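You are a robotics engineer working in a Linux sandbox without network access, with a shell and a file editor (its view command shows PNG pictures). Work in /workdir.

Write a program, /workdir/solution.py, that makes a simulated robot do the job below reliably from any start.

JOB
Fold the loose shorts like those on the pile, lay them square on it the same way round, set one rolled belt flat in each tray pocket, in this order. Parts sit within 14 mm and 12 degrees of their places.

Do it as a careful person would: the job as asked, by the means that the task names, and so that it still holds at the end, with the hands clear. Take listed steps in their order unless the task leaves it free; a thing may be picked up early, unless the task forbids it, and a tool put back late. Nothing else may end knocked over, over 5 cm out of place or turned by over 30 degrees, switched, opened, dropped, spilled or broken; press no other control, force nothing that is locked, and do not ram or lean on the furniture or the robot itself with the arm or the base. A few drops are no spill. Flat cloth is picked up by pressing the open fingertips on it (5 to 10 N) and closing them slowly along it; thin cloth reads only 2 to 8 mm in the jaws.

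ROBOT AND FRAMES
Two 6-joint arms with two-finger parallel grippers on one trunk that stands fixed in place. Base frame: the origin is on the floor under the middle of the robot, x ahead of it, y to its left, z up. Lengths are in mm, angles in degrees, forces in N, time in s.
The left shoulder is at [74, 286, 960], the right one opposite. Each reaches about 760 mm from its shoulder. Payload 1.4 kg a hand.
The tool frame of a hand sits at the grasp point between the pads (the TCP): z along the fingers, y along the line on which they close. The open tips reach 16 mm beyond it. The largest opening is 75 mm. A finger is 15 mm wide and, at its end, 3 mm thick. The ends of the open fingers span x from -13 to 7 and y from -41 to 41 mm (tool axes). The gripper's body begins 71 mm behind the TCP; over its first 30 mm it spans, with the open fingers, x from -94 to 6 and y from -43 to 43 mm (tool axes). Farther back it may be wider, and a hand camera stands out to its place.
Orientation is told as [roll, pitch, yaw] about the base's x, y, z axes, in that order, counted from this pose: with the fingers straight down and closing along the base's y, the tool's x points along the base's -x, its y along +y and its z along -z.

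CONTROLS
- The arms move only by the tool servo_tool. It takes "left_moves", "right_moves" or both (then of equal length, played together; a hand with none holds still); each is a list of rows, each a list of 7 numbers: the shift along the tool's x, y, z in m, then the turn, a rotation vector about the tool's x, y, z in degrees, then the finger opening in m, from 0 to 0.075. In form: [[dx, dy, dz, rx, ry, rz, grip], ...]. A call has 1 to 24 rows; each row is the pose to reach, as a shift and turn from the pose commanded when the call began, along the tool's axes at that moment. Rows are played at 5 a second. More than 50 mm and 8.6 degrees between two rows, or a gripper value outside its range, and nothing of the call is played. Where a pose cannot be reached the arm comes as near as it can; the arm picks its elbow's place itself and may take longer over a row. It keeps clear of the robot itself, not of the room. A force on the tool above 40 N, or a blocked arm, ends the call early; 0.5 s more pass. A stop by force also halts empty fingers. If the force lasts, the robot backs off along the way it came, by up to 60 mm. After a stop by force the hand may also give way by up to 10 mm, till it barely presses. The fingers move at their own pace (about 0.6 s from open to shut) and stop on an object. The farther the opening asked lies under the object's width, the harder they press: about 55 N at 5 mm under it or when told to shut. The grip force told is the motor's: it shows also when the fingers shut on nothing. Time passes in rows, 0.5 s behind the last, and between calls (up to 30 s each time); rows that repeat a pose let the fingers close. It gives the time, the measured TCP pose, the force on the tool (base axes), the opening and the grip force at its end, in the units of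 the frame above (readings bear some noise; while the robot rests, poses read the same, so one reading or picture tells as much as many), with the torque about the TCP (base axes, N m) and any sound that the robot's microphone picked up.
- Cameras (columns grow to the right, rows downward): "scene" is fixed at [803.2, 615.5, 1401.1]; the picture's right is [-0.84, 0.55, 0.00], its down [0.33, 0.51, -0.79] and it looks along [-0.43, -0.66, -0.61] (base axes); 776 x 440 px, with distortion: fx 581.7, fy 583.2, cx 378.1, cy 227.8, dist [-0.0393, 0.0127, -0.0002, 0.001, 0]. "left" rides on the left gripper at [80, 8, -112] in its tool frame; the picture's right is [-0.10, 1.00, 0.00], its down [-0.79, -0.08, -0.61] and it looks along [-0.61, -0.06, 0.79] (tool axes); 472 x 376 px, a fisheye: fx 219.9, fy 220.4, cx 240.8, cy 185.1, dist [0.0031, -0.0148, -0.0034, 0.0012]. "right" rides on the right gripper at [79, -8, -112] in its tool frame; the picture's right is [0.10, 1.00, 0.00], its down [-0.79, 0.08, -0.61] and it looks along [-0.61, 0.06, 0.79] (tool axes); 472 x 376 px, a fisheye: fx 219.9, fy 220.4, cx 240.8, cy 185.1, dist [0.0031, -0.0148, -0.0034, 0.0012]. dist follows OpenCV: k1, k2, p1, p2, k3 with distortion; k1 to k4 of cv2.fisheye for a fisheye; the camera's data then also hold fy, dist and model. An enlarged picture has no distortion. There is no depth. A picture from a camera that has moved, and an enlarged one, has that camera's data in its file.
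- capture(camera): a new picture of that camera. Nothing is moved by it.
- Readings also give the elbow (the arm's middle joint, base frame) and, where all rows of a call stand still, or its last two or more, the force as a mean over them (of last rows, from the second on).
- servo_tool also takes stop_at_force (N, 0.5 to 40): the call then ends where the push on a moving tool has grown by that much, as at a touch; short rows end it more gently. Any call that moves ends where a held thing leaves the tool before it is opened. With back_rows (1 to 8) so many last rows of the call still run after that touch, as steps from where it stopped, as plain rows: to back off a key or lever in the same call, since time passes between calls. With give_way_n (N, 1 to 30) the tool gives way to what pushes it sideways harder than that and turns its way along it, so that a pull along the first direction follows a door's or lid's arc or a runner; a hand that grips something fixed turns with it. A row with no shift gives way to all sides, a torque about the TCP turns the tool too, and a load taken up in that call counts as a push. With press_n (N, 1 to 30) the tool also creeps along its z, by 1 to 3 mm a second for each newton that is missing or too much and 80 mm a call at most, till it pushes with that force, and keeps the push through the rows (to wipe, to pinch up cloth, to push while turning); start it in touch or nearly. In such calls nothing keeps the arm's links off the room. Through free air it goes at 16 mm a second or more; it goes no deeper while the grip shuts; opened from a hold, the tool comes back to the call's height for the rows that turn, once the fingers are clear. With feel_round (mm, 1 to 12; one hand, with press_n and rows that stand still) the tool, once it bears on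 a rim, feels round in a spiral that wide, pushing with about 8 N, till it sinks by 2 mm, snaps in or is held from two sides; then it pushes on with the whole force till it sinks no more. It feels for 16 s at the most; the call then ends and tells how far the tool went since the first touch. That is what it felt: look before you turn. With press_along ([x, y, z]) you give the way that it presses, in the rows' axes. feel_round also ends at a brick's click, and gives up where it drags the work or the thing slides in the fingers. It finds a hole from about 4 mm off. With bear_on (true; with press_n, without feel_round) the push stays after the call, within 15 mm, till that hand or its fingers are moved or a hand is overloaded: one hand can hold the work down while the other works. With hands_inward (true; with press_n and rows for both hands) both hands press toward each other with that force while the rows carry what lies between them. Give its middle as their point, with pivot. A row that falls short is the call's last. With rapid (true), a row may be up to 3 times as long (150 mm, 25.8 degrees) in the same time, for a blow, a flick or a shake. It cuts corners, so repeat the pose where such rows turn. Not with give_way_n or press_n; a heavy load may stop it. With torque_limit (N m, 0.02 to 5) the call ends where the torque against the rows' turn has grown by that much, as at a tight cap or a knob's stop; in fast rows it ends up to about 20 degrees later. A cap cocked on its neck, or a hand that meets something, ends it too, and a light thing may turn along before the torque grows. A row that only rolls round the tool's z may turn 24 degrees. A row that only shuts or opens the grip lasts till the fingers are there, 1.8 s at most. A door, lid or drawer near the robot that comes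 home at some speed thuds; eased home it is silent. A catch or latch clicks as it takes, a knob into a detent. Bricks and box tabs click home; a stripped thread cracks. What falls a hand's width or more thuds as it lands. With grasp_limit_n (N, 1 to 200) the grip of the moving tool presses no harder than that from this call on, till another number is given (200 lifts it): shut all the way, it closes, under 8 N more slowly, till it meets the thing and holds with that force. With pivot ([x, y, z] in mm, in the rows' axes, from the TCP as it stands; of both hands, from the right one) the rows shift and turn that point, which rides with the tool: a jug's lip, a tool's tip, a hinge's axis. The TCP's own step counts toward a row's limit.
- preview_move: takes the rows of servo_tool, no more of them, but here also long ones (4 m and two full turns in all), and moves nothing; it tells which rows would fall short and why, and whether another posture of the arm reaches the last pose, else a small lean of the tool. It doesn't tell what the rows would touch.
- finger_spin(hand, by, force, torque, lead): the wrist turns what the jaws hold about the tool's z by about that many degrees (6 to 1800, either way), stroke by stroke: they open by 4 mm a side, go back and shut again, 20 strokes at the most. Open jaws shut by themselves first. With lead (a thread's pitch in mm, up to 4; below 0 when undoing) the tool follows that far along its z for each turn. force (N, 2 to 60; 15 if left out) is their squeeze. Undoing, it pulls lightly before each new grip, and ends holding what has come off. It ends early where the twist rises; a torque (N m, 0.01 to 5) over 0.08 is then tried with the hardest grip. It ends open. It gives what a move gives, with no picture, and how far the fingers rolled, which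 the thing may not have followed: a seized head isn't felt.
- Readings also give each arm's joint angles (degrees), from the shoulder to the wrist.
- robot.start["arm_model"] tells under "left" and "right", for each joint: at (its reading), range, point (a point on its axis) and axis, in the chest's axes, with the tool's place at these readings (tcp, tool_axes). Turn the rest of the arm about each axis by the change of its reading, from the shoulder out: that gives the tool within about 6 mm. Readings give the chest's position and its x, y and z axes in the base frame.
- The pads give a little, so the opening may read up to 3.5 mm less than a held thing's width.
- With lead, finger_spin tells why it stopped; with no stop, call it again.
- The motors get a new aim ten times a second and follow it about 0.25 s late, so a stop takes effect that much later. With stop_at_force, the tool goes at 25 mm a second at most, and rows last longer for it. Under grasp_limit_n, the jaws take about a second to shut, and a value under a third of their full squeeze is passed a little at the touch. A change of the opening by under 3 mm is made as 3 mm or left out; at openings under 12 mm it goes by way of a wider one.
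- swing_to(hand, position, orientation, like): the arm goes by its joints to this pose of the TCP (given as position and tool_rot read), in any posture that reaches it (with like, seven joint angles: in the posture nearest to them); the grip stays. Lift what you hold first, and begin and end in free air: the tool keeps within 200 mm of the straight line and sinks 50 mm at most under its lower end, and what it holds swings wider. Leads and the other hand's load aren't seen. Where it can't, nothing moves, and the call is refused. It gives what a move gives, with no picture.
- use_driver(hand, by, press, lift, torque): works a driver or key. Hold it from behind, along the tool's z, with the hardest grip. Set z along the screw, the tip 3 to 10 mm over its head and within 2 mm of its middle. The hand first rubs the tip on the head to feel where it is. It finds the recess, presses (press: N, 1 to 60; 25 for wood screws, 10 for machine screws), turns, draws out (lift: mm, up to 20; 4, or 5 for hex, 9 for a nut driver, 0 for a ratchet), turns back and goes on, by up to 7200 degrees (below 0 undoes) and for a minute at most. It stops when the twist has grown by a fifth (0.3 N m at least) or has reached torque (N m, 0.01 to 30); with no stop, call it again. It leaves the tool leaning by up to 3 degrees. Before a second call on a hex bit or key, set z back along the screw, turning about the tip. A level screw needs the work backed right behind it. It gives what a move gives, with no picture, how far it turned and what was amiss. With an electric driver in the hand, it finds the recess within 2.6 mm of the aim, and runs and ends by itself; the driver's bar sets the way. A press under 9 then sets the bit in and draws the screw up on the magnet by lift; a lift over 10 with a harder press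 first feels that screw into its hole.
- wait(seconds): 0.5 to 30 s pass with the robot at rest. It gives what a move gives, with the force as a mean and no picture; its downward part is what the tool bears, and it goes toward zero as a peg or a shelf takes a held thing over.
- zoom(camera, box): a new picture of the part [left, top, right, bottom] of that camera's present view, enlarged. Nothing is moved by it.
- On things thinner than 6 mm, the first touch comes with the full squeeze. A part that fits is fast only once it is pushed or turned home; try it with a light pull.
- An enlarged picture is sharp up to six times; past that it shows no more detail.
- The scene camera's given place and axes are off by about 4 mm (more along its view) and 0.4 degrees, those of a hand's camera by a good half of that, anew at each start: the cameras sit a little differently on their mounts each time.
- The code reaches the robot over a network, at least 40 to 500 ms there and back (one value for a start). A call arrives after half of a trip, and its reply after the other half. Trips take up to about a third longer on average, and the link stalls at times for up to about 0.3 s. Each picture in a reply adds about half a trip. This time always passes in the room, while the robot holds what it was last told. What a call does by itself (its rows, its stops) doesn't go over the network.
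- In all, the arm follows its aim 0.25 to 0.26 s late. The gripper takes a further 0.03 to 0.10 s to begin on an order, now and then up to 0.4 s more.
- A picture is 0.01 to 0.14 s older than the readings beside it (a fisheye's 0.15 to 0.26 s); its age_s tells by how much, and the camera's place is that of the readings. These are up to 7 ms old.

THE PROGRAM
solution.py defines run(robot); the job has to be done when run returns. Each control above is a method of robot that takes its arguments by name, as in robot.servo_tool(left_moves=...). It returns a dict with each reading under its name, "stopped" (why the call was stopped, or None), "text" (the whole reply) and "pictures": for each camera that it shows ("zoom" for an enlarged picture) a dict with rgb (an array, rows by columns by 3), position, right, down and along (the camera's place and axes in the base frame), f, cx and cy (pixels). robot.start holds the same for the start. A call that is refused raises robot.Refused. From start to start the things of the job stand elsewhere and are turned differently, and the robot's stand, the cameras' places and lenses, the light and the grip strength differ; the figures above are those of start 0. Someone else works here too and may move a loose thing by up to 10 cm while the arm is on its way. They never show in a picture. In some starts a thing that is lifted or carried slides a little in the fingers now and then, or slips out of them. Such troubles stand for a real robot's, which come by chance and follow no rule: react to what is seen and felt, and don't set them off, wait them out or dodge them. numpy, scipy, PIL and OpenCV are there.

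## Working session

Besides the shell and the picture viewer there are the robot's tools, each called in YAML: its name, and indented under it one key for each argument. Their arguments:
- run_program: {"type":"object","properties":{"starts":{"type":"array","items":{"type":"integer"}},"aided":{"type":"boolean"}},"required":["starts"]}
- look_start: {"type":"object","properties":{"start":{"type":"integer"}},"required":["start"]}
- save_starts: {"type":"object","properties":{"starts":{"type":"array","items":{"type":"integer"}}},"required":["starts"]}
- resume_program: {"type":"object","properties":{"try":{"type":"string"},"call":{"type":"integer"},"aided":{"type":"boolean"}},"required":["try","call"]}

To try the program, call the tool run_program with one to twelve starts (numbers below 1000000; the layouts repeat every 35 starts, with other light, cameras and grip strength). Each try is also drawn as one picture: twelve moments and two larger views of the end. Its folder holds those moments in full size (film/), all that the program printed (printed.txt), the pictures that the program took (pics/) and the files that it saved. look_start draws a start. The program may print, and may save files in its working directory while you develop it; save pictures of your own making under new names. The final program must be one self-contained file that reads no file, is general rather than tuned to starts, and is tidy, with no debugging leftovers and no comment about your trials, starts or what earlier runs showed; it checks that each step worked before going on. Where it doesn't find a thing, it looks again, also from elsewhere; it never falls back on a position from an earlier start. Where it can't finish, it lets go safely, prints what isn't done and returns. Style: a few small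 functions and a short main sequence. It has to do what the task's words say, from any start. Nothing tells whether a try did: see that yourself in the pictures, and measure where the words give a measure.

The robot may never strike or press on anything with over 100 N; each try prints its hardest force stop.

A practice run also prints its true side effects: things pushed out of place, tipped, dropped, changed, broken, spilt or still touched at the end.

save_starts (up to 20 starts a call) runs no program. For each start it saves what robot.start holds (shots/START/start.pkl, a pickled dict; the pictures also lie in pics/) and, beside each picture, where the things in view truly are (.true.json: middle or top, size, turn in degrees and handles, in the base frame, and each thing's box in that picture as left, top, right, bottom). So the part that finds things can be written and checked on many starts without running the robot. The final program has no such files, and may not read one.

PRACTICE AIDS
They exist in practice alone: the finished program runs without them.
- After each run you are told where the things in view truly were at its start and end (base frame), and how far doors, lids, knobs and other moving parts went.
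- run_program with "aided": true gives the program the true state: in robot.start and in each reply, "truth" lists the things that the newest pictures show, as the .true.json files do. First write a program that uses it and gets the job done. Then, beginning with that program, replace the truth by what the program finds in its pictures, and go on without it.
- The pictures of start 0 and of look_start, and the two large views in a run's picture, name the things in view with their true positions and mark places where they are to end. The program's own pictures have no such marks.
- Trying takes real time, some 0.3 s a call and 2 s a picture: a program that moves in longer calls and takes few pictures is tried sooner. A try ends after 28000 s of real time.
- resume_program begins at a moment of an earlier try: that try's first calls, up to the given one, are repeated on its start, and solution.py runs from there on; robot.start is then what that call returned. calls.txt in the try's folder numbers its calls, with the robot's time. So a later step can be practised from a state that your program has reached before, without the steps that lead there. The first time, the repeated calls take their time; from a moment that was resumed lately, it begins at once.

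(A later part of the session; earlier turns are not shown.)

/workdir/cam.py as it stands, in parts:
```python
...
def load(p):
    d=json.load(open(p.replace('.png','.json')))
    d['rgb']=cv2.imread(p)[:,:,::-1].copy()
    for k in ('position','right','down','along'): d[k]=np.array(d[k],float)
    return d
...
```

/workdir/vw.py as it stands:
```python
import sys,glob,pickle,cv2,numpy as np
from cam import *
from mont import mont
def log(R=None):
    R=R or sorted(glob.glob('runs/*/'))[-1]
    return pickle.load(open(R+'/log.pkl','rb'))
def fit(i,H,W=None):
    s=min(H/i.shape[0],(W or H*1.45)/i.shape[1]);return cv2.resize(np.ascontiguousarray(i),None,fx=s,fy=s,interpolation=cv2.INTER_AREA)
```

View /workdir/v/a.png

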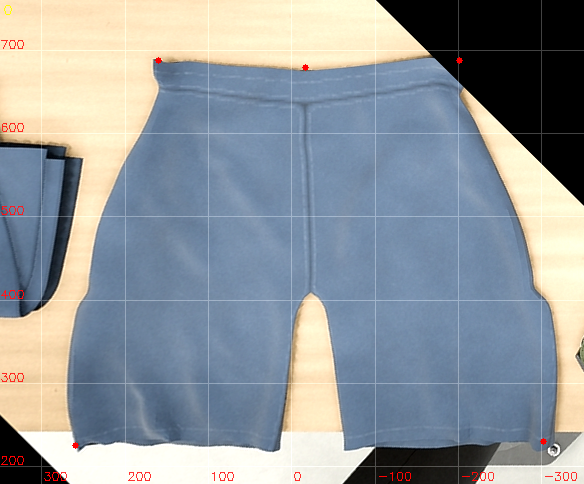

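```bash
cd /workdir; ls; cat lib1.py; cat mk.sh; cat sh.sh
```

```text
__pycache__
an1.py
an2.py
an3.py
an4.py
an5.py
cam.py
e1.py
e10.py
e11.py
e12.py
e13.py
e14.py
e15.py
e16.py
e17.py
e18.py
e19.py
e2.py
e20.py
e21.py
e22.py
e23.py
e24.py
e25.py
e26.py
e27.py
e28.py
e29.py
e3.py
e4.py
e5.py
e6.py
e7.py
e8.py
e9.py
kin.py
lay.py
lib0.py
lib1.py
mk.sh
mkposes.py
mont.py
or.py
pics
reach.py
runs
sh.sh
shots
solution.py
start0
t1.py
tr.py
v
vw.py
import time,pickle
import numpy as np, cv2
from scipy.spatial.transform import Rotation as Rot
np.set_printoptions(precision=1,suppress=True,linewidth=200)
DOWN=np.diag([-1.,1,-1])
BASE={'left':np.array([60.,300]),'right':np.array([60.,-300])}
STIFF=np.radians([80,80,80,10,10,10])
CAL={'right':np.array([-0.34,-2.13,2.01,-2.05,-1.47,-1.78, 0,.09,0,.15,0,.3, 0,-.14,-.04,-.7,1.1,-2.]),'left':np.array([-0.59,1.97,-2.32,2.52,-0.44,0.57, 0,0,.09,.01,.54,.85, -.15,-.39,-.03,1.4,1.1,-6.1])}
def rot(rpy): return Rot.from_euler('xyz',rpy,degrees=True).as_matrix()@DOWN
def rpy(R): return Rot.from_matrix(R@DOWN).as_euler('xyz',degrees=True)
def Rz(a): return Rot.from_euler('z',a,degrees=True).as_matrix()
def Ry(a): return Rot.from_euler('y',a,degrees=True).as_matrix()
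def Rx(a): return Rot.from_euler('x',a,degrees=True).as_matrix()
def ori(az,tilt,roll=0): return Rz(az)@Ry(-tilt)@DOWN@Rz(roll)
def azim(side,p): d=np.array(p[:2])-BASE[side];return np.degrees(np.arctan2(d[1],d[0]))
def dirv(a): return np.array([np.cos(np.radians(a)),np.sin(np.radians(a)),0])
UP=np.array([0,0,1.])
class Arm:
    def __init__(s,start,side):
        m=start['arm_model'][side];s.k=k=[0,1,3,4,5,6];s.side=side
        s.at=np.array(m['at'])[k];s.lim=np.array(m['range'])[k]
        s.pt=np.array(m['point'])[k]+start['chest position'];s.ax=np.array(m['axis'])[k];s.ax/=np.linalg.norm(s.ax,axis=1)[:,None]
        s.tcp=np.array(m['tcp'])+start['chest position'];s.R0=Rot.from_matrix(np.array(m['tool_axes']).T).as_matrix();s.cal=CAL[side]
    def fk(s,q):
        R=np.eye(3);t=np.zeros(3);A=[];P=[]
        Rs=Rot.from_rotvec(s.ax*np.radians(q-s.at)[:,None]).as_matrix()
        for i in range(6):
            A.append(R@s.ax[i]);P.append(R@s.pt[i]+t)
            t=t+R@(s.pt[i]-Rs[i]@s.pt[i]);R=R@Rs[i]
        return R@s.tcp+t,R@s.R0,np.array(A),np.array(P)
    def ik(s,p,R,q,it=40,margin=1):
        for _ in range(it):
            pp,RR,A,P=s.fk(q)
            e=np.r_[p-pp,200*Rot.from_matrix(R@RR.T).as_rotvec()]
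            if np.abs(e).max()<0.3:break
            J=np.r_[np.cross(A,pp-P).T,200*A.T]
            dq=np.degrees(J.T@np.linalg.solve(J@J.T+100*np.eye(6),e))
            q=np.clip(q+dq/max(1,np.abs(dq).max()/25),s.lim[:,0]+margin,s.lim[:,1]-margin)
        return q,np.linalg.norm(e)
    def dq(s,q):
        p,R,ax,pt=s.fk(q)
        ms=[(2,(pt[1]+pt[2])/2,1.3),(3,(pt[2]+pt[3])/2,1.0),(4,pt[4],0.45),(6,p+R@[0,0,-110],0.8),(6,p+R@[80,0,-112],0.06)]
        tau=sum((np.arange(6)<k)*(ax*np.cross(c-pt,[0,0,-9.81e-3*m])).sum(1) for k,c,m in ms)
        return s.cal[:6]+s.cal[6:12]*tau
    def shifted(s,q,dq,p,R):
        a,A=s.fk(q)[:2];b,B=s.fk(q+dq)[:2];E=B@A.T
        return b+E@(p-a),E@R
    def near(s,p,R,q):
        "joints that reach p with the turn as near to R as the limits allow"
        d=s.dq(q);lo=s.lim[:,0]+d+[3,3,25,4,8,3];hi=s.lim[:,1]+d-[3,3,6,4,8,3];q=np.clip(q,lo,hi);w=25
        for _ in range(60):
            pp,RR,A,P=s.fk(q)
            e=np.r_[p-pp,w*Rot.from_matrix(R@RR.T).as_rotvec()];J=np.r_[np.cross(A,pp-P).T,w*A.T];free=np.ones(6,bool)
            for _ in range(3):
                K=J*free;dq=np.degrees(np.linalg.solve(K.T@K+20*np.eye(6),K.T@e))
                stuck=(q<=lo)&(dq<0)|(q>=hi)&(dq>0)
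                if not stuck.any(): break
                free&=~stuck
            qn=np.clip(q+dq/max(1,np.abs(dq).max()/10),lo,hi);done=np.abs(qn-q).max()<0.05;q=qn
            if done: break
        pp,RR=s.fk(q)[:2]
        return q,pp,RR
    def command(s,p,R,q,F=None):
        q,pp,RR=s.near(p,R,q);d=-s.dq(q)
        if F is not None:
            _,_,ax,pt=s.fk(q);d=d+np.cross(ax,pp+16*RR[:,2]-pt)@F/1000/STIFF
        return (*s.shifted(q,d,pp,RR),q,np.linalg.norm(pp-p)>4)
def axes(pic): return np.array([pic['right'],pic['down'],pic['along']],float)
class Bot:
    def __init__(s,robot,start=None):
        s.r=robot;s.last=robot.start;s.cmd={};s.goal={};s.grip={};s.t0=time.time();s.log=[];s.verbose=1;s.strict=1
        s.arm={h:Arm(robot.start if 'arm_model' in robot.start else MODEL,h) for h in BASE};s.trim={h:np.zeros(3) for h in BASE};s.push={h:0 for h in BASE}
        for h in BASE: s.sync(h);s.grip[h]=s.last[h+'_gripper_width']*(s.last[h+'_gripper_width']>12)
        s.load={h:0 for h in BASE};s.states=[]
        if STATE: s.cmd,s.goal,s.grip,s.trim,s.push,s.load=pickle.loads(STATE)
    def sync(s,h): s.push[h]=0;s.cmd[h]=s.read(h);s.goal[h]=s.pose(h)
    def read(s,h): return np.array(s.last[h+'_position'],float),rot(s.last[h+'_tool_rot'])
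    def q(s,h): return np.array(s.last[h+'_joint angles'])[s.arm[h].k]
    def pose(s,h): a=s.arm[h];q=s.q(h);return a.shifted(q,a.dq(q),*s.read(h))
    def report(s,hs,tag=''):
        r=s.last
        for h in hs:
            p,R=s.pose(h);c,C=s.goal[h]
            if tag: print(f"{tag} t={r['time_s']} {h[0]} p={p} e={p-c} re={Rot.from_matrix(R@C.T).as_rotvec(degrees=True)} F={r[h+'_wrist_force']} w={r[h+'_gripper_width']} q={s.q(h).astype(int)}")
        ex=[l[:150] for l in r['text'].split('\n') if not l.startswith(('left_','right_','chest','time_s','left joints','right joints','truth','stops so far'))]
        if ex or r['stopped']: print('   !!',r['stopped'],ex)
    def play(s,paths,tag='',**kw):
        n=len(next(iter(paths.values())))
        for i in range(0,n,24):
            a={};end={};told=0
            for h,path in paths.items():
                p0,R0=s.cmd[h];q=s.q(h);rows=[];pl,Rl=p0,R0
                lim=3 if kw.get('rapid') else 1
                for p,R,g,F in path[i:i+24]:
                    c,C,q,bad=s.arm[h].command(p+s.trim[h],R,q,F)
                    if bad and not told: print('   unreachable?',tag,h,p,q);told=1
                    d=np.linalg.norm(c-pl);w=Rot.from_matrix(Rl.T@C).as_rotvec(degrees=True)
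                    k=min(1,lim*49.5/max(d,1e-6),lim*8.5/max(np.linalg.norm(w),1e-6))
                    pl,Rl=pl+(c-pl)*k,Rl@Rot.from_rotvec(w*k,degrees=True).as_matrix()
                    rows.append([*map(float,R0.T@(pl-p0)/1000),*map(float,Rot.from_matrix(R0.T@Rl).as_rotvec(degrees=True)),float(g)/1000])
                a[h+'_moves']=rows;end[h]=(pl,Rl,p,R,g)
            s.last=s.r.servo_tool(**a,**kw)
            for h,(c,C,p,R,g) in end.items(): s.cmd[h]=(c,C);s.goal[h]=(p,R);s.grip[h]=g
            s.report(paths,tag if i+24>=n else '')
            if s.last['stopped'] or any('out of reach' in k for k in s.last):
                for h in paths: s.sync(h)
            s.states.append((s.last['time_s'],pickle.dumps((s.cmd,s.goal,s.grip,s.trim,s.push,s.load))));pickle.dump(s.states,open('states.pkl','wb'))
            if s.last['stopped'] or any('out of reach' in k for k in s.last):
                if s.strict: s.snap('scene');raise SystemExit
                break
        return s.last
    def go(s,tag='',step=44,turn=7.8,n=1,hold=0,push=0,load=None,**kw):
        T={h:kw.pop(h) for h in BASE if h in kw}
        T={h:(v if isinstance(v,list) else [v]) for h,v in T.items()}
        if load is not None: s.load.update({h:load for h in T})
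        paths={h:[] for h in T};cur={h:(*s.goal[h],s.grip[h]) for h in T};f0={h:s.push[h] for h in T}
        for k in range(len(next(iter(T.values())))):
            m=n;seg={}
            for h in T:
                t=T[h][k];p0,R0,g0=cur[h]
                p=p0 if t[0] is None else np.array(t[0],float);R=R0 if t[1] is None else t[1];g=t[2] if len(t)>2 else g0
                w=Rot.from_matrix(R0.T@R).as_rotvec();seg[h]=(p0,R0,g0,p,w,g);cur[h]=(p,R,g)
                m=max(m,int(np.ceil(np.linalg.norm(p-p0)/step)),int(np.ceil(np.degrees(np.linalg.norm(w))/turn)))
            for h,(p0,R0,g0,p,w,g) in seg.items():
                paths[h]+=[(p0+(p-p0)*u,R0@Rot.from_rotvec(w*u).as_matrix(),g0+(g-g0)*u,-UP*(f0[h]+(push-s.load[h]-f0[h])*u)) for u in np.arange(1,m+1)/m];f0[h]=s.push[h]=push-s.load[h]
        for h in paths: paths[h]+=[paths[h][-1]]*hold
        return s.play(paths,tag,**kw)
    def settle(s,*hs,tol=2.5,tag=''):
        for _ in range(3):
            e={h:s.goal[h][0]-s.pose(h)[0] for h in hs}
            if max(np.linalg.norm(v) for v in e.values())<tol: break
            for h in hs: s.trim[h]=np.clip(s.trim[h]+0.8*e[h],-25,25)
            s.go(**{h:(None,None) for h in hs},n=2)
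        s.report(hs,tag)
    def snap(s,cam='scene',box=None):
        r=s.r.zoom(camera=cam,box=box) if box else s.r.capture(camera=cam)
        T=[t for t in r.get('truth',[]) if 'own_corners' in t]
        if T:
            t=T[0];s.T=np.array(t['own_corners'])
            m=str(s.T.astype(int).tolist())+f" neck {t.get('neck')} open {t['lies_open']} top {t['top_z']}"
            s.N=np.array(t.get('neck'));s.tr=t
            if m!=getattr(s,'m','') and s.verbose: print('   T',m);s.m=m
        pic=dict(r['pictures']['zoom' if box else cam])
        if cam!='scene':
            a=s.arm[cam];q=s.q(cam);R=s.pose(cam)[1]
            p,M=a.shifted(q,a.dq(q),np.array(pic['position'],float),axes(pic).T)
            pic['position']=p+R@a.cal[15:];pic['right'],pic['down'],pic['along']=(Rot.from_rotvec(R@a.cal[12:15],degrees=True).as_matrix()@M).T
        s.log.append(dict(pic=pic,cam=cam,truth=r.get('truth'),pose={h:s.pose(h) for h in BASE}));pickle.dump(s.log,open('log.pkl','wb'))
        return pic
    def look(s,P,size=200):
        "scene zoom around a point"
        pic=s.log[0]['pic'] if s.log and s.log[0]['cam']=='scene' and s.log[0]['pic']['rgb'].shape[0]==440 else SCENE
        c=axes(pic)@(np.array(P,float)-pic['position']);u=c[:2]/c[2]*pic['f']+[pic['cx'],pic['cy']];w=size/c[2]*pic['f']
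        b=[max(0,u[0]-w*.7),max(0,u[1]-w*.45),min(776,u[0]+w*.7),min(440,u[1]+w*.45)]
        return s.snap('scene',[int(x) for x in b])
    def rows(s,tag='',**kw):
        T={h:kw.pop(h) for h in BASE if h in kw}
        return s.play({h:[(np.array(t[0],float),t[1],t[2] if len(t)>2 else s.grip[h],UP*s.load[h]) for t in v] for h,v in T.items()},tag,**kw)
def tcp_for(tip,R): 
    "TCP that puts the lowest edge of the shut tips at this point"
    return np.array(tip,float)-16*R[:,2]+UP*abs(R[2,0])*3
def pinch_ori(h,p,close,tilt):
    "tool turned so that the jaws close level along the azimuth close, leaning outward as far as that allows"
    az=azim(h,p);a=(close-90-az+90)%180-90+az
    return ori(a,tilt,0)
def pinch(b,h,tip,R,opening=40,force=7,rows=8,watch=None):
    p=tcp_for(tip,R)
    b.go(**{h:(p+UP*25,R,opening)},step=30,hold=1);b.settle(h)
    b.go(**{h:(p,R)},n=4);b.go(**{h:(None,None)},n=8,push=force,tag='press')
    if watch: watch()
    b.go(**{h:(None,None,0)},n=rows,hold=3,push=force,tag='pinch')
    if watch: watch()
    b.go(**{h:(p+UP*15,R)},n=4,tag='raise');b.trim[h][:]=0
MODEL= {'arm_model': {'left': {'at': [49.69, 28.47, 0.0, 68.45, 82.78, 89.63, 49.44], 'range': [[-148.0, 173.0], [-88.0, 118.0], [0.0, 0.0], [2.0, 175.0], [-88.0, 88.0], [2.0, 178.0], [-118.0, 118.0]], 'point': [[60.0, 300.0, -40.9], [72.9, 284.7, 0.0], [72.9, 284.7, 0.0], [154.3, 188.8, 232.1], [316.3, -2.2, 262.1], [342.2, -32.6, 188.3], [316.5, -2.8, 152.8]], 'axis': [[0.0, 0.0, -1.0], [0.7626, 0.6469, 0.0], [0.0, 0.0, 0.0], [0.7626, 0.6469, 0.0], [0.7626, 0.6469, 0.0], [0.6469, -0.7626, 0.0051], [0.0016, 0.0081, 1.0]], 'slides': [False, False, False, False, False, False, False], 'tcp': [272.3, -3.7, 21.9], 'tool_axes': [[-1.0, 0.0044, 0.0016], [0.0044, 1.0, -0.0081], [-0.0016, -0.0081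, -1.0]]}, 'right': {'at': [2.83, 4.21, 0.0, 99.97, 75.74, 89.8, 2.78], 'range': [[-148.0, 173.0], [-88.0, 118.0], [0.0, 0.0], [2.0, 175.0], [-88.0, 88.0], [2.0, 178.0], [-118.0, 118.0]], 'point': [[60.0, -300.0, -40.9], [80.0, -299.0, 0.0], [80.0, -299.0, 0.0], [99.3, -298.0, 263.3], [351.3, -285.6, 261.4], [390.8, -283.6, 187.5], [351.4, -285.5, 152.1]], 'axis': [[0.0, 0.0, 1.0], [-0.0494, 0.9988, 0.0], [0.0, 0.0, 0.0], [-0.0494, 0.9988, 0.0], [-0.0494, 0.9988, 0.0], [-0.9988, -0.0494, -0.0013], [0.0011, 0.0036, -1.0]], 'slides': [False, False, False, False, False, False, False], 'tcp': [307.6, -285.0, 21.1], 'tool_axes': [[-1.0, -0.0008, -0.0011], [-0.0008, 1.0, 0.0036], [0.0011, 0.0036, -1.0]]}}, 'chest position': [0.1, 0.1, 960.0]}
SCENE= {'position': [759.4, -568.5, 1651.6], 'right': [0.7033, 0.7109, 0.0], 'down': [0.5805, -0.5743, -0.5772], 'along': [-0.4104, 0.4059, -0.8166], 'f': 418.4, 'cx': 378.1, 'cy': 227.8}
def lean(h,p,least=10): return max(least,np.interp(np.hypot(*(np.array(p[:2])-BASE[h])),[430,490,550,610,670,720],[0,10,25,40,55,70]))
def carry(b,h,P,Q,z=740):
    R=ori(azim(h,P),lean(h,P));R2=ori(azim(h,Q),lean(h,P))
    p=np.array([*P,758.])-16*R[:,2];q=np.array([*Q,z+20.])-16*R2[:,2]
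    b.go(**{h:[(p+UP*90,R,75),(p+UP*30,R)]},hold=1);b.go(**{h:(p,R)},n=2,hold=1)
    b.go(**{h:(None,None,0)},n=1,hold=2)
    b.go(**{h:[(p+UP*60,R),(q+UP*60,R2),(q+UP*15,R2),(q,R2)]},hold=1)
    b.go(**{h:[(None,None,70),(None,None),(q+UP*80,R2)]});b.trim[h][:]=0
def pinch2(b,T,force=7,rows=7,watch=None):
    "T: hand -> (tip,R,opening)"
    P={h:tcp_for(t[0],t[1]) for h,t in T.items()}
    b.go(**{h:[(P[h]+UP*110,T[h][1],T[h][2]),(P[h]+UP*25,None)] for h in T},hold=1);b.settle(*T)
    b.go(**{h:(P[h]-UP*4,None) for h in T},n=4);b.go(**{h:(None,None) for h in T},n=7,push=force,tag='press')
    if watch: watch()
    b.go(**{h:(None,None,0) for h in T},n=rows,hold=2,push=force,tag='pinch')
    if watch: watch()
    b.go(**{h:(P[h]+UP*15,None) for h in T},n=4)
    for h in T: b.trim[h][:]=0
def can(b,**T):
    a={}
    for h,v in T.items():
        p0,R0=b.cmd[h];q=b.q(h);rows=[]
        for p,R in (v if isinstance(v,list) else [v]):
            c,C,q,bad=b.arm[h].command(np.array(p,float),R,q)
            rows.append([*map(float,R0.T@(c-p0)/1000),*map(float,Rot.from_matrix(R0.T@C).as_rotvec(degrees=True)),0.04])
        a[h+'_moves']=rows
    return b.r.preview_move(**a)['text']
def arc(P,Q,H,R0,R1,n=6):
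    w=Rot.from_matrix(R0.T@R1).as_rotvec();out=[]
    for u in np.arange(1,n+1)/n:
        k=(1-np.cos(u*np.pi))/2;R=R0@Rot.from_rotvec(w*k).as_matrix()
        out.append((tcp_for(P+(Q-P)*k+UP*H*np.sin(u*np.pi),R),R))
    return out
def banked(R,out,rise,w,most=22):
    "R turned about its level heading so that the finger on the side out is lower by rise at opening w"
    y=R[:,1]*np.sign(R[:,1]@out);ax=np.cross(UP,y);ax/=np.linalg.norm(ax)
    a=min(np.radians(most),np.arcsin(min(1,rise/max(w,1e-3))))
    return Rot.from_rotvec(ax*a).as_matrix()@R
def edge2(b,T,force=8,rows=8,watch=None):
    "T: hand -> (tip,R,opening,out,rise)"
    def at(h,w,dz=0):
        tip,R,w0,out,rise=T[h];Q=banked(R,np.array(out,float),rise,w)
        return (tcp_for(np.array(tip,float)+UP*(dz+rise/2),Q),Q,w)
    b.go(**{h:[at(h,T[h][2],110),at(h,T[h][2],30)] for h in T},hold=1);b.settle(*T)
    b.go(**{h:at(h,T[h][2],0) for h in T},n=3);b.go(**{h:(None,None) for h in T},n=6,push=force,tag='press')
    if watch: watch()
    b.go(**{h:(None,None,0) for h in T},n=rows,hold=2,push=force,tag='pinch')
    if watch: watch()
    b.go(**{h:at(h,T[h][2],20)[:2] for h in T},n=4,tag='raise')
    for h in T: b.trim[h][:]=0
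#!/bin/bash
# mk.sh e.py [run [call]]
python3 - "$@" <<'Q'
import sys,pickle,glob,os
st=None
if len(sys.argv)>2:
    R=glob.glob(f'runs/{sys.argv[2]}*')[0];calls=[l.split() for l in open(R+'/calls.txt')]
    c=int(sys.argv[3]) if len(sys.argv)>3 else int(calls[-1][0]);t=[float(l[1]) for l in calls if int(l[0])==c][0]
    S=[s for s in pickle.load(open(R+'/states.pkl','rb')) if s[0]<=t+0.05];st=S[-1][1];print(R,'call',c,'t',t,S[-1][0])
open('solution.py','w').write(open('lib1.py').read()+f'STATE={st!r}\n'+open(sys.argv[1]).read())
Q
#!/bin/bash
R=${R:-$(ls -d runs/*/ | tail -1)}
[ -z "$Q" ] && cut -c1-${W:-200} $R/printed.txt
python3 - "$R" "$@" <<'Q'
import sys
from vw import *
L=log(sys.argv[1]);cols=int(sys.argv[2]) if len(sys.argv)>2 else 4;H=int(sys.argv[3]) if len(sys.argv)>3 else 330
idx=list(range(len(L)))
if len(sys.argv)>4: idx=eval('idx['+sys.argv[4]+']')
mont([fit(L[i]['pic']['rgb'][:,:,::-1],H,min(H*1.5,1990//cols)) for i in idx],'v/a.png',cols,1,[f"{i} {L[i]['cam']}" for i in idx])
Q
```

```bash
cd /workdir; for f in e11.py e13.py e29.py e25.py e26.py e27.py e28.py; do echo "#### $f"; cat $f; done; cat or.py; cat cam.py
```

```text
#### e11.py
def run(robot):
    b=Bot(robot)
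    carry(b,'right',(530,-169),(520,-450));carry(b,'right',(359,-256),(430,-450))
    A=np.array([588,50,741.]);R=ori(-15,32,0)
    b.go(left=[([480,100,960],ori(-25,25,0),40),(A+[-20,5,130],R)],right=[([300,-330,1000],ori(30,25),75),([260,-300,1150],ori(40,70))],hold=1)
    pinch(b,'left',A,R,36)
    b.go(left=(A+[0,0,110],ori(-15,40)),step=25,load=1)
    b.go(left=[([520,90,1100],ori(-35,70)),([470,60,1420],ori(-62,105))],load=3.5,hold=12,tag='hang')
    b.look([470,30,1150],450)
    M=b.N;B=b.T[2];A=b.T[3];d=A-B;az=np.degrees(np.arctan2(d[1],d[0]));print('az',az)
    R=ori(az,85)
    b.go(right=(M-R[:,2]*150,R),hold=2,tag='pre');b.snap('right');b.snap('right',[140,0,340,260])
#### e13.py
def run(robot):
    b=Bot(robot)
    B=np.array([390,-13,1093.]);R=ori(36,65);up=-R[:,0];B=B-R[:,1]*10
    b.go(right=[(B-R[:,2]*70+up*17,R)],step=30,hold=1);b.snap('right')
    b.go(right=[(B+R[:,2]*4+up*17,R)],step=20,hold=1,tag='in')
    b.snap('right');b.look(B,150)
    b.go(right=(None,None,0),n=4,hold=2,tag='shut')
    yc=20
    b.load['left']=1.8;b.load['right']=1.8
    def both(x,z,t): return ([x,yc+178,z],ori(-15,t)),([x,yc-178,z],ori(15,t,-75))
    P=[both(300,1260,75),both(200,1235,70),both(440,990,35),both(650,790,30),both(680,762,30)]
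    b.go(left=[([420,130,1380],ori(-35,95)),P[0][0],P[1][0]],right=[([380,-90,1200],ori(30,70,-45)),P[0][1],P[1][1]],step=30,tag='S2')
    b.go(left=[p[0] for p in P[2:]],right=[p[1] for p in P[2:]],step=35,load=0,hold=1,tag='laid')
    b.go(left=(None,None,25),right=(None,None,25),n=1,hold=1)
    b.go(left=[([690,yc+178,850],None),([450,330,1000],ori(-20,25))],right=[([690,yc-178,850],None),([420,-330,1000],ori(30,15,-30))],tag='away')
    b.look([450,yc,740],600);b.snap('left');b.snap('right')
#### e29.py
def run(robot):
    b=Bot(robot)
    yc=-15;X=680
    b.load['left']=1.8;b.load['right']=1.8
    def both(x,z,t): return ([x,yc+182,z],ori(-15,t)),([x,yc-182,z],ori(15,t,-75))
    P=[both(300,1260,75),both(200,1235,70),both(420,990,35),both(X-30,790,35),both(X,762,35)]
    b.go(left=[([420,130,1380],ori(-35,95)),P[0][0],P[1][0]],right=[([380,-90,1200],ori(30,70,-45)),P[0][1],P[1][1]],step=30)
    b.go(left=[p[0] for p in P[2:]],right=[p[1] for p in P[2:]],step=35,load=0,hold=1,tag='laid')
    b.go(left=(None,None,25),right=(None,None,25),n=1,hold=1)
    b.go(left=[([X+5,yc+178,850],None),([400,330,1000],ori(0,15))],right=[([X+15,yc-178,850],None),([300,-450,1000],ori(0,15,0))])
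    b.look([450,yc,740],600)
#### e25.py
def run(robot):
    b=Bot(robot);b.look([450,30,740],600)
    B=b.T[2].copy();A=b.T[3].copy();M=(A+B)/2
    path=[]
    for a in np.radians([20,45,70,90,110,135,160,180]):
        p=M+(A-M)*np.cos(a)+np.array([-125,0,75])*abs(np.sin(a))**.8+UP*12;k=a/np.pi
        p[0]-=10*k;R=ori(-15-22*k,30+0*k if k<.6 else 30+(k-.6)/.4*36);path.append((tcp_for(p,R),R))
    b.go(left=path[:4],step=30,tag='half');b.look([450,30,740],600)
    b.go(left=path[4:],step=30,hold=1,tag='over')
    b.go(left=(None,None,25),n=1,hold=1)
    b.go(left=[(path[-1][0]+[-20,15,80],None),([450,330,1000],ori(0,25))])
    b.look([450,30,740],600)
#### e26.py
def run(robot):
    b=Bot(robot)
    M=[660,-2,741];A=[652,-155,741]
    RM=ori(-18,44);RA=ori(8,32)
    edge2(b,dict(left=(M,RM,56,[0,1,0],12),right=(A,RA,64,[0,-1,0],16)),watch=None)
    yc=-20
    def both(x,z,t,w=78): return ([x,yc+w,z],ori(-30,t)),([x,yc-w,z],ori(30,t))
    P=[both(610,870,45),both(440,1100,55),both(300,1250,70),both(215,1240,70)]
    b.go(left=[p[0] for p in P[:1]],right=[p[1] for p in P[:1]],step=30,load=1,tag='up')
    b.go(left=[p[0] for p in P[1:3]],right=[p[1] for p in P[1:3]],step=35,load=1.8,hold=2,tag='hang');b.look([300,yc,1000],500)
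    P=[both(215,1240,70),both(430,990,40),both(650,790,40),both(680,765,42)]
    b.go(left=[p[0] for p in P[:1]],right=[p[1] for p in P[:1]],step=25,hold=3);b.look([230,yc,1000],500)
    b.go(left=[p[0] for p in P[1:]],right=[p[1] for p in P[1:]],step=35,load=0,hold=1,tag='laid');b.look([450,yc,740],450)
    b.go(left=(None,None,25),right=(None,None,25),n=1,hold=1)
    b.go(left=[([675,yc+85,850],None),([450,330,1000],ori(-20,25))],right=[([675,yc-85,850],None),([300,-450,1000],ori(0,15))])
    b.look([450,yc,740],450)
#### e27.py
def run(robot):
    b=Bot(robot)
    C=[442,74,741];S=[440,-142,741]
    edge2(b,dict(left=(C,ori(-10,12),50,[0,1,0],10),right=(S,ori(8,12),75,[0,-1,0],17)),watch=None)
    yc=-30
    def both(x,z,t,w=108): return ([x,yc+w,z],ori(-20,t)),([x,yc-w,z],ori(20,t))
    P=[both(470,900,25),both(560,1030,42),both(650,1050,50)]
    b.go(left=[p[0] for p in P],right=[p[1] for p in P],step=30,load=1.8,hold=4,tag='hang');b.look([640,yc,900],400);b.snap('left')
    P=[both(640,1015,48),both(570,975,42),both(380,790,18),both(340,772,15)]
    b.go(left=[p[0] for p in P],right=[p[1] for p in P],step=25,load=0,hold=1,tag='laid');b.look([450,yc,740],400)
    b.go(right=(None,None,25),n=1,hold=1)
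    b.go(right=[([335,yc-115,850],None),([300,-450,1000],ori(0,15))])
    b.look([450,yc,740],400)
#### e28.py
def run(robot):
    b=Bot(robot)
    b.go(left=[([340,130,785],ori(-20,15)),([370,230,815],ori(-20,15)),([440,330,820],ori(-25,18))],step=22,load=0.5,hold=1,tag='a');b.look([480,250,760],450)
    b.go(left=[([490,420,815],ori(-20,18)),([490,500,810],ori(-10,20))],step=22,hold=1,tag='b');b.look([500,380,760],450)
    b.go(left=[([460,560,800],ori(0,18)),([405,585,795],ori(10,15))],step=22,hold=1,tag='c',load=0)
    b.go(left=(None,None,25),n=1,hold=1)
    b.go(left=[([395,590,880],None),([300,650,1000],ori(30,15))])
    b.look([520,420,760],400)
    for t in b.log[-1]['truth']:
        if 'folded' in t['name'] or 'own_corners' in t: print(t)
import sys
from vw import *
R=sorted(glob.glob('runs/*/'))[-1] if len(sys.argv)<2 or sys.argv[1]=='-' else glob.glob(f'runs/{sys.argv[1]}*')[0]
L=log(R);idx=eval(sys.argv[2]) if len(sys.argv)>2 else [-1]
box=eval(sys.argv[3]) if len(sys.argv)>3 else (180,760,-330,420);z=float(sys.argv[4]) if len(sys.argv)>4 else 748
ims=[]
for i in idx:
    p=dict(L[i]['pic'])
    for k in ('position','right','down','along'): p[k]=np.array(p[k],float)
    im=ortho(p,*box,z=z,s=1.2,grid=100);im=np.clip(im*1.3,0,255).astype(np.uint8)
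    for t in L[i]['truth'] or []:
        for c in t.get('own_corners',[])+([t['neck']] if 'neck' in t else []): cv2.circle(im,(int((box[3]-c[1])/1.2),int((box[1]-c[0])/1.2)),3,(0,0,255),-1)
    ims.append(im)
mont(ims,'v/a.png',min(3,len(ims)),1,[str(i) for i in idx])
import json,cv2,numpy as np,pickle
def load(p):
    d=json.load(open(p.replace('.png','.json')))
    d['rgb']=cv2.imread(p)[:,:,::-1].copy()
    for k in ('position','right','down','along'): d[k]=np.array(d[k],float)
    return d
def axes(pic): return np.array([pic['right'],pic['down'],pic['along']],float)
def project(pic,P):
    P=np.asarray(P,float); c=(P-pic['position'])@axes(pic).T
    x,y,z=c[...,0],c[...,1],c[...,2]
    k=pic.get('dist')
    if pic.get('model')=='fisheye':
        r=np.hypot(x,y)+1e-9; t=np.arctan2(r,z)
        s=t*(1+k[0]*t**2+k[1]*t**4+k[2]*t**6+k[3]*t**8)/r
        u,v=x*s,y*s
    else:
        z=np.maximum(z,1e-3);u,v=x/z,y/z
        if k is not None:
            r2=u*u+v*v;s=1+k[0]*r2+k[1]*r2**2+k[4]*r2**3
            u,v=u*s+2*k[2]*u*v+k[3]*(r2+2*u*u),v*s+k[2]*(r2+2*v*v)+2*k[3]*u*v
    return np.stack([u*pic['f']+pic['cx'],v*pic.get('fy',pic['f'])+pic['cy']],-1)
def rays(pic,px):
    px=np.asarray(px,float).reshape(-1,2)
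    n=(px-[pic['cx'],pic['cy']])/[pic['f'],pic.get('fy',pic['f'])]
    k=pic.get('dist')
    if pic.get('model')=='fisheye':
        rd=np.hypot(*n.T)+1e-9;t=rd.copy()
        for _ in range(8): t=rd/(1+k[0]*t**2+k[1]*t**4+k[2]*t**6+k[3]*t**8)
        c=np.c_[n*(np.sin(t)/rd)[:,None],np.cos(t)]
    else:
        if k is not None: n=cv2.undistortPoints(n[:,None],np.eye(3),np.array(k,float))[:,0]
        c=np.c_[n,np.ones(len(n))];c/=np.linalg.norm(c,axis=1)[:,None]
    return c@axes(pic)
def unproj(pic,px,z=740):
    d=rays(pic,px);return pic['position']+d*((z-pic['position'][2])/d[:,2])[:,None]
def ortho(pic,x0,x1,y0,y1,z=740,s=1.0,grid=0):
    # up = +x, left = +y
    X,Y=np.meshgrid(np.arange(x1,x0,-s),np.arange(y1,y0,-s),indexing='ij')
    uv=project(pic,np.stack([X,Y,np.full_like(X,z)],-1)).astype(np.float32)
    im=cv2.remap(np.ascontiguousarray(pic['rgb'][:,:,::-1]),uv[...,0],uv[...,1],cv2.INTER_CUBIC)
    if grid:
        o=im.copy()
        for x in range(int(np.ceil(x0/grid))*grid,int(x1),grid):
            r=int((x1-x)/s);cv2.line(o,(0,r),(im.shape[1],r),(255,255,255),1);cv2.putText(im,str(x),(0,r-2),0,0.4,(0,0,255),1)
        for y in range(int(np.ceil(y0/grid))*grid,int(y1),grid):
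            c=int((y1-y)/s);cv2.line(o,(c,0),(c,im.shape[0]),(255,255,255),1);cv2.putText(im,str(y),(c+2,im.shape[0]-4),0,0.4,(0,0,255),1)
        im=cv2.addWeighted(im,0.8,o,0.2,0)
    return im
```

View /workdir/start0/pics/000_scene.png

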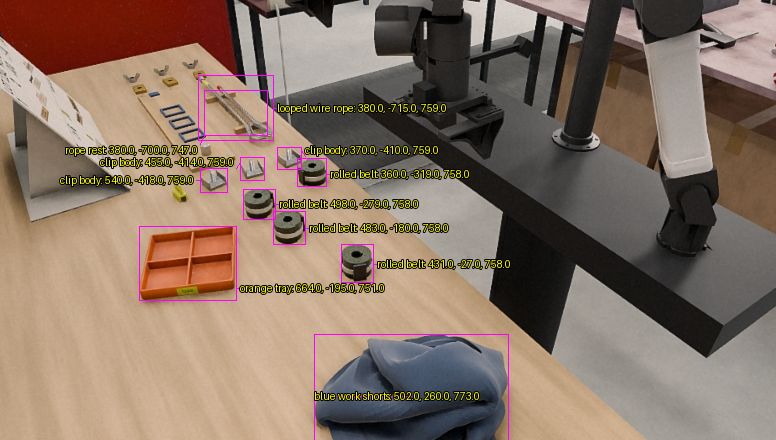

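```bash
cd /workdir; python3 -c "
import json
d=json.load(open('shots/5/pics/000_scene.true.json'))
for t in d: print(t)
"; ls runs/007_start*/pics | head -40; cat vw.py mont.py
```

```text
time_s
things
runs/007_start0/pics:
000_left.json
000_left.png
000_right.json
000_right.png
000_scene.json
000_scene.png
002_left.json
002_left.png
003_right.json
003_right.png
006_left.json
006_left.png
007_zoom.json
007_zoom.png

runs/007_start13/pics:
000_left.json
000_left.png
000_right.json
000_right.png
000_scene.json
000_scene.png
002_left.json
002_left.png
003_right.json
003_right.png
006_left.json
006_left.png
007_zoom.json
007_zoom.png

runs/007_start14/pics:
000_left.json
000_left.png
000_right.json
000_right.png
000_scene.json
000_scene.png
002_left.json
import sys,glob,pickle,cv2,numpy as np
from cam import *
from mont import mont
def log(R=None):
    R=R or sorted(glob.glob('runs/*/'))[-1]
    return pickle.load(open(R+'/log.pkl','rb'))
def fit(i,H,W=None):
    s=min(H/i.shape[0],(W or H*1.45)/i.shape[1]);return cv2.resize(np.ascontiguousarray(i),None,fx=s,fy=s,interpolation=cv2.INTER_AREA)
import sys,cv2,numpy as np
def mont(files,out,cols,scale=1.0,labels=None):
    ims=[cv2.imread(f) if isinstance(f,str) else f for f in files]
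    h=max(i.shape[0] for i in ims);w=max(i.shape[1] for i in ims)
    rows=(len(ims)+cols-1)//cols
    M=np.zeros((rows*h,cols*w,3),np.uint8)
    for k,i in enumerate(ims):
        i=i.copy()
        l=labels[k] if labels else (files[k][-30:] if isinstance(files[k],str) else str(k))
        cv2.putText(i,l,(3,14),0,0.45,(0,255,255),1)
        M[k//cols*h:k//cols*h+i.shape[0],k%cols*w:k%cols*w+i.shape[1]]=i
    if scale!=1: M=cv2.resize(M,None,fx=scale,fy=scale,interpolation=cv2.INTER_AREA if scale<1 else cv2.INTER_CUBIC)
    cv2.imwrite(out,M)
if __name__=='__main__':
    mont(sys.argv[4:],sys.argv[1],int(sys.argv[2]),float(sys.argv[3]))
```

```bash
cd /workdir; python3 -c "
import json
d=json.load(open('shots/5/pics/000_scene.true.json'))
for t in d['things']: print(t)
"; python3 mont.py v/a.png 3 1 runs/007_start*/pics/006_left.png; ls runs | tail -5; ls runs/043*; ls runs/043*/film
```

```text
{'name': 'blue work shorts', 'centre': [489.0, 44.0, 773.0], 'corners': [[536.0, 166.0, 741.0], [382.0, 111.0, 779.0], [438.0, -71.0, 744.0], [606.0, -17.0, 749.0]], 'top_z': 855.0, 'own_corners': [[443.0, 60.0, 741.0], [441.0, -54.0, 741.0], [548.0, -76.0, 747.0], [583.0, 44.0, 742.0]], 'lies_open': 0.18, 'neck': [511.0, -30.0, 741.0], 'box': [423, 189, 511, 282]}
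{'name': 'orange tray', 'centre': [680.0, -356.0, 751.0], 'size': [150.0, 150.0, 22.0], 'yaw': -85.0, 'tilt': 0, 'foot_top_z': [740.0, 762.0], 'box': [371, 349, 473, 458]}
{'name': 'rolled belt', 'centre': [352.0, -369.0, 758.0], 'size': [54.0, 55.0, 36.0], 'yaw': -151.0, 'tilt': 0, 'foot_top_z': [740.0, 776.0], 'box': [302, 285, 325, 314]}
{'name': 'rolled belt', 'centre': [323.0, -481.0, 758.0], 'size': [54.0, 55.0, 36.0], 'yaw': -66.0, 'tilt': 0, 'foot_top_z': [740.0, 776.0], 'box': [253, 309, 281, 337]}
{'name': 'rolled belt', 'centre': [530.0, -169.0, 758.0], 'size': [54.0, 55.0, 36.0], 'yaw': -95.0, 'tilt': 0, 'foot_top_z': [740.0, 776.0], 'box': [416, 281, 440, 308]}
{'name': 'rolled belt', 'centre': [359.0, -256.0, 758.0], 'size': [54.0, 55.0, 36.0], 'yaw': -165.0, 'tilt': 0, 'foot_top_z': [740.0, 776.0], 'box': [340, 258, 362, 285]}
{'name': 'clip body', 'centre': [320.0, -560.0, 759.0], 'size': [36.0, 40.0, 37.0], 'yaw': -86.0, 'tilt': 0, 'foot_top_z': [740.0, 777.0], 'box': [225, 334, 251, 360]}
{'name': 'clip body', 'centre': [405.0, -564.0, 759.0], 'size': [36.0, 40.0, 37.0], 'yaw': -97.0, 'tilt': 0, 'foot_top_z': [740.0, 777.0], 'box': [246, 363, 273, 390]}
{'name': 'clip body', 'centre': [490.0, -568.0, 759.0], 'size': [36.0, 40.0, 37.0], 'yaw': -81.0, 'tilt': 0, 'foot_top_z': [740.0, 777.0], 'box': [268, 394, 296, 422]}
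{'name': 'lot tag', 'centre': [565.0, -560.0, 759.0], 'size': [32.0, 18.0, 39.0], 'yaw': -82.0, 'tilt': 0, 'foot_top_z': [740.0, 778.0], 'box': [301, 423, 319, 444]}
040_start5
041_start5
042_start5
043_start5
044_start5
calls.txt
film
film.png
log.pkl
pics
printed.txt
solution.py
states.pkl
00_137s.png
01_137s.png
02_146s.png
03_146s.png
04_157s.png
05_157s.png
06_168s.png
07_168s.png
08_178s.png
09_178s.png
10_183s.png
11_183s.png
```

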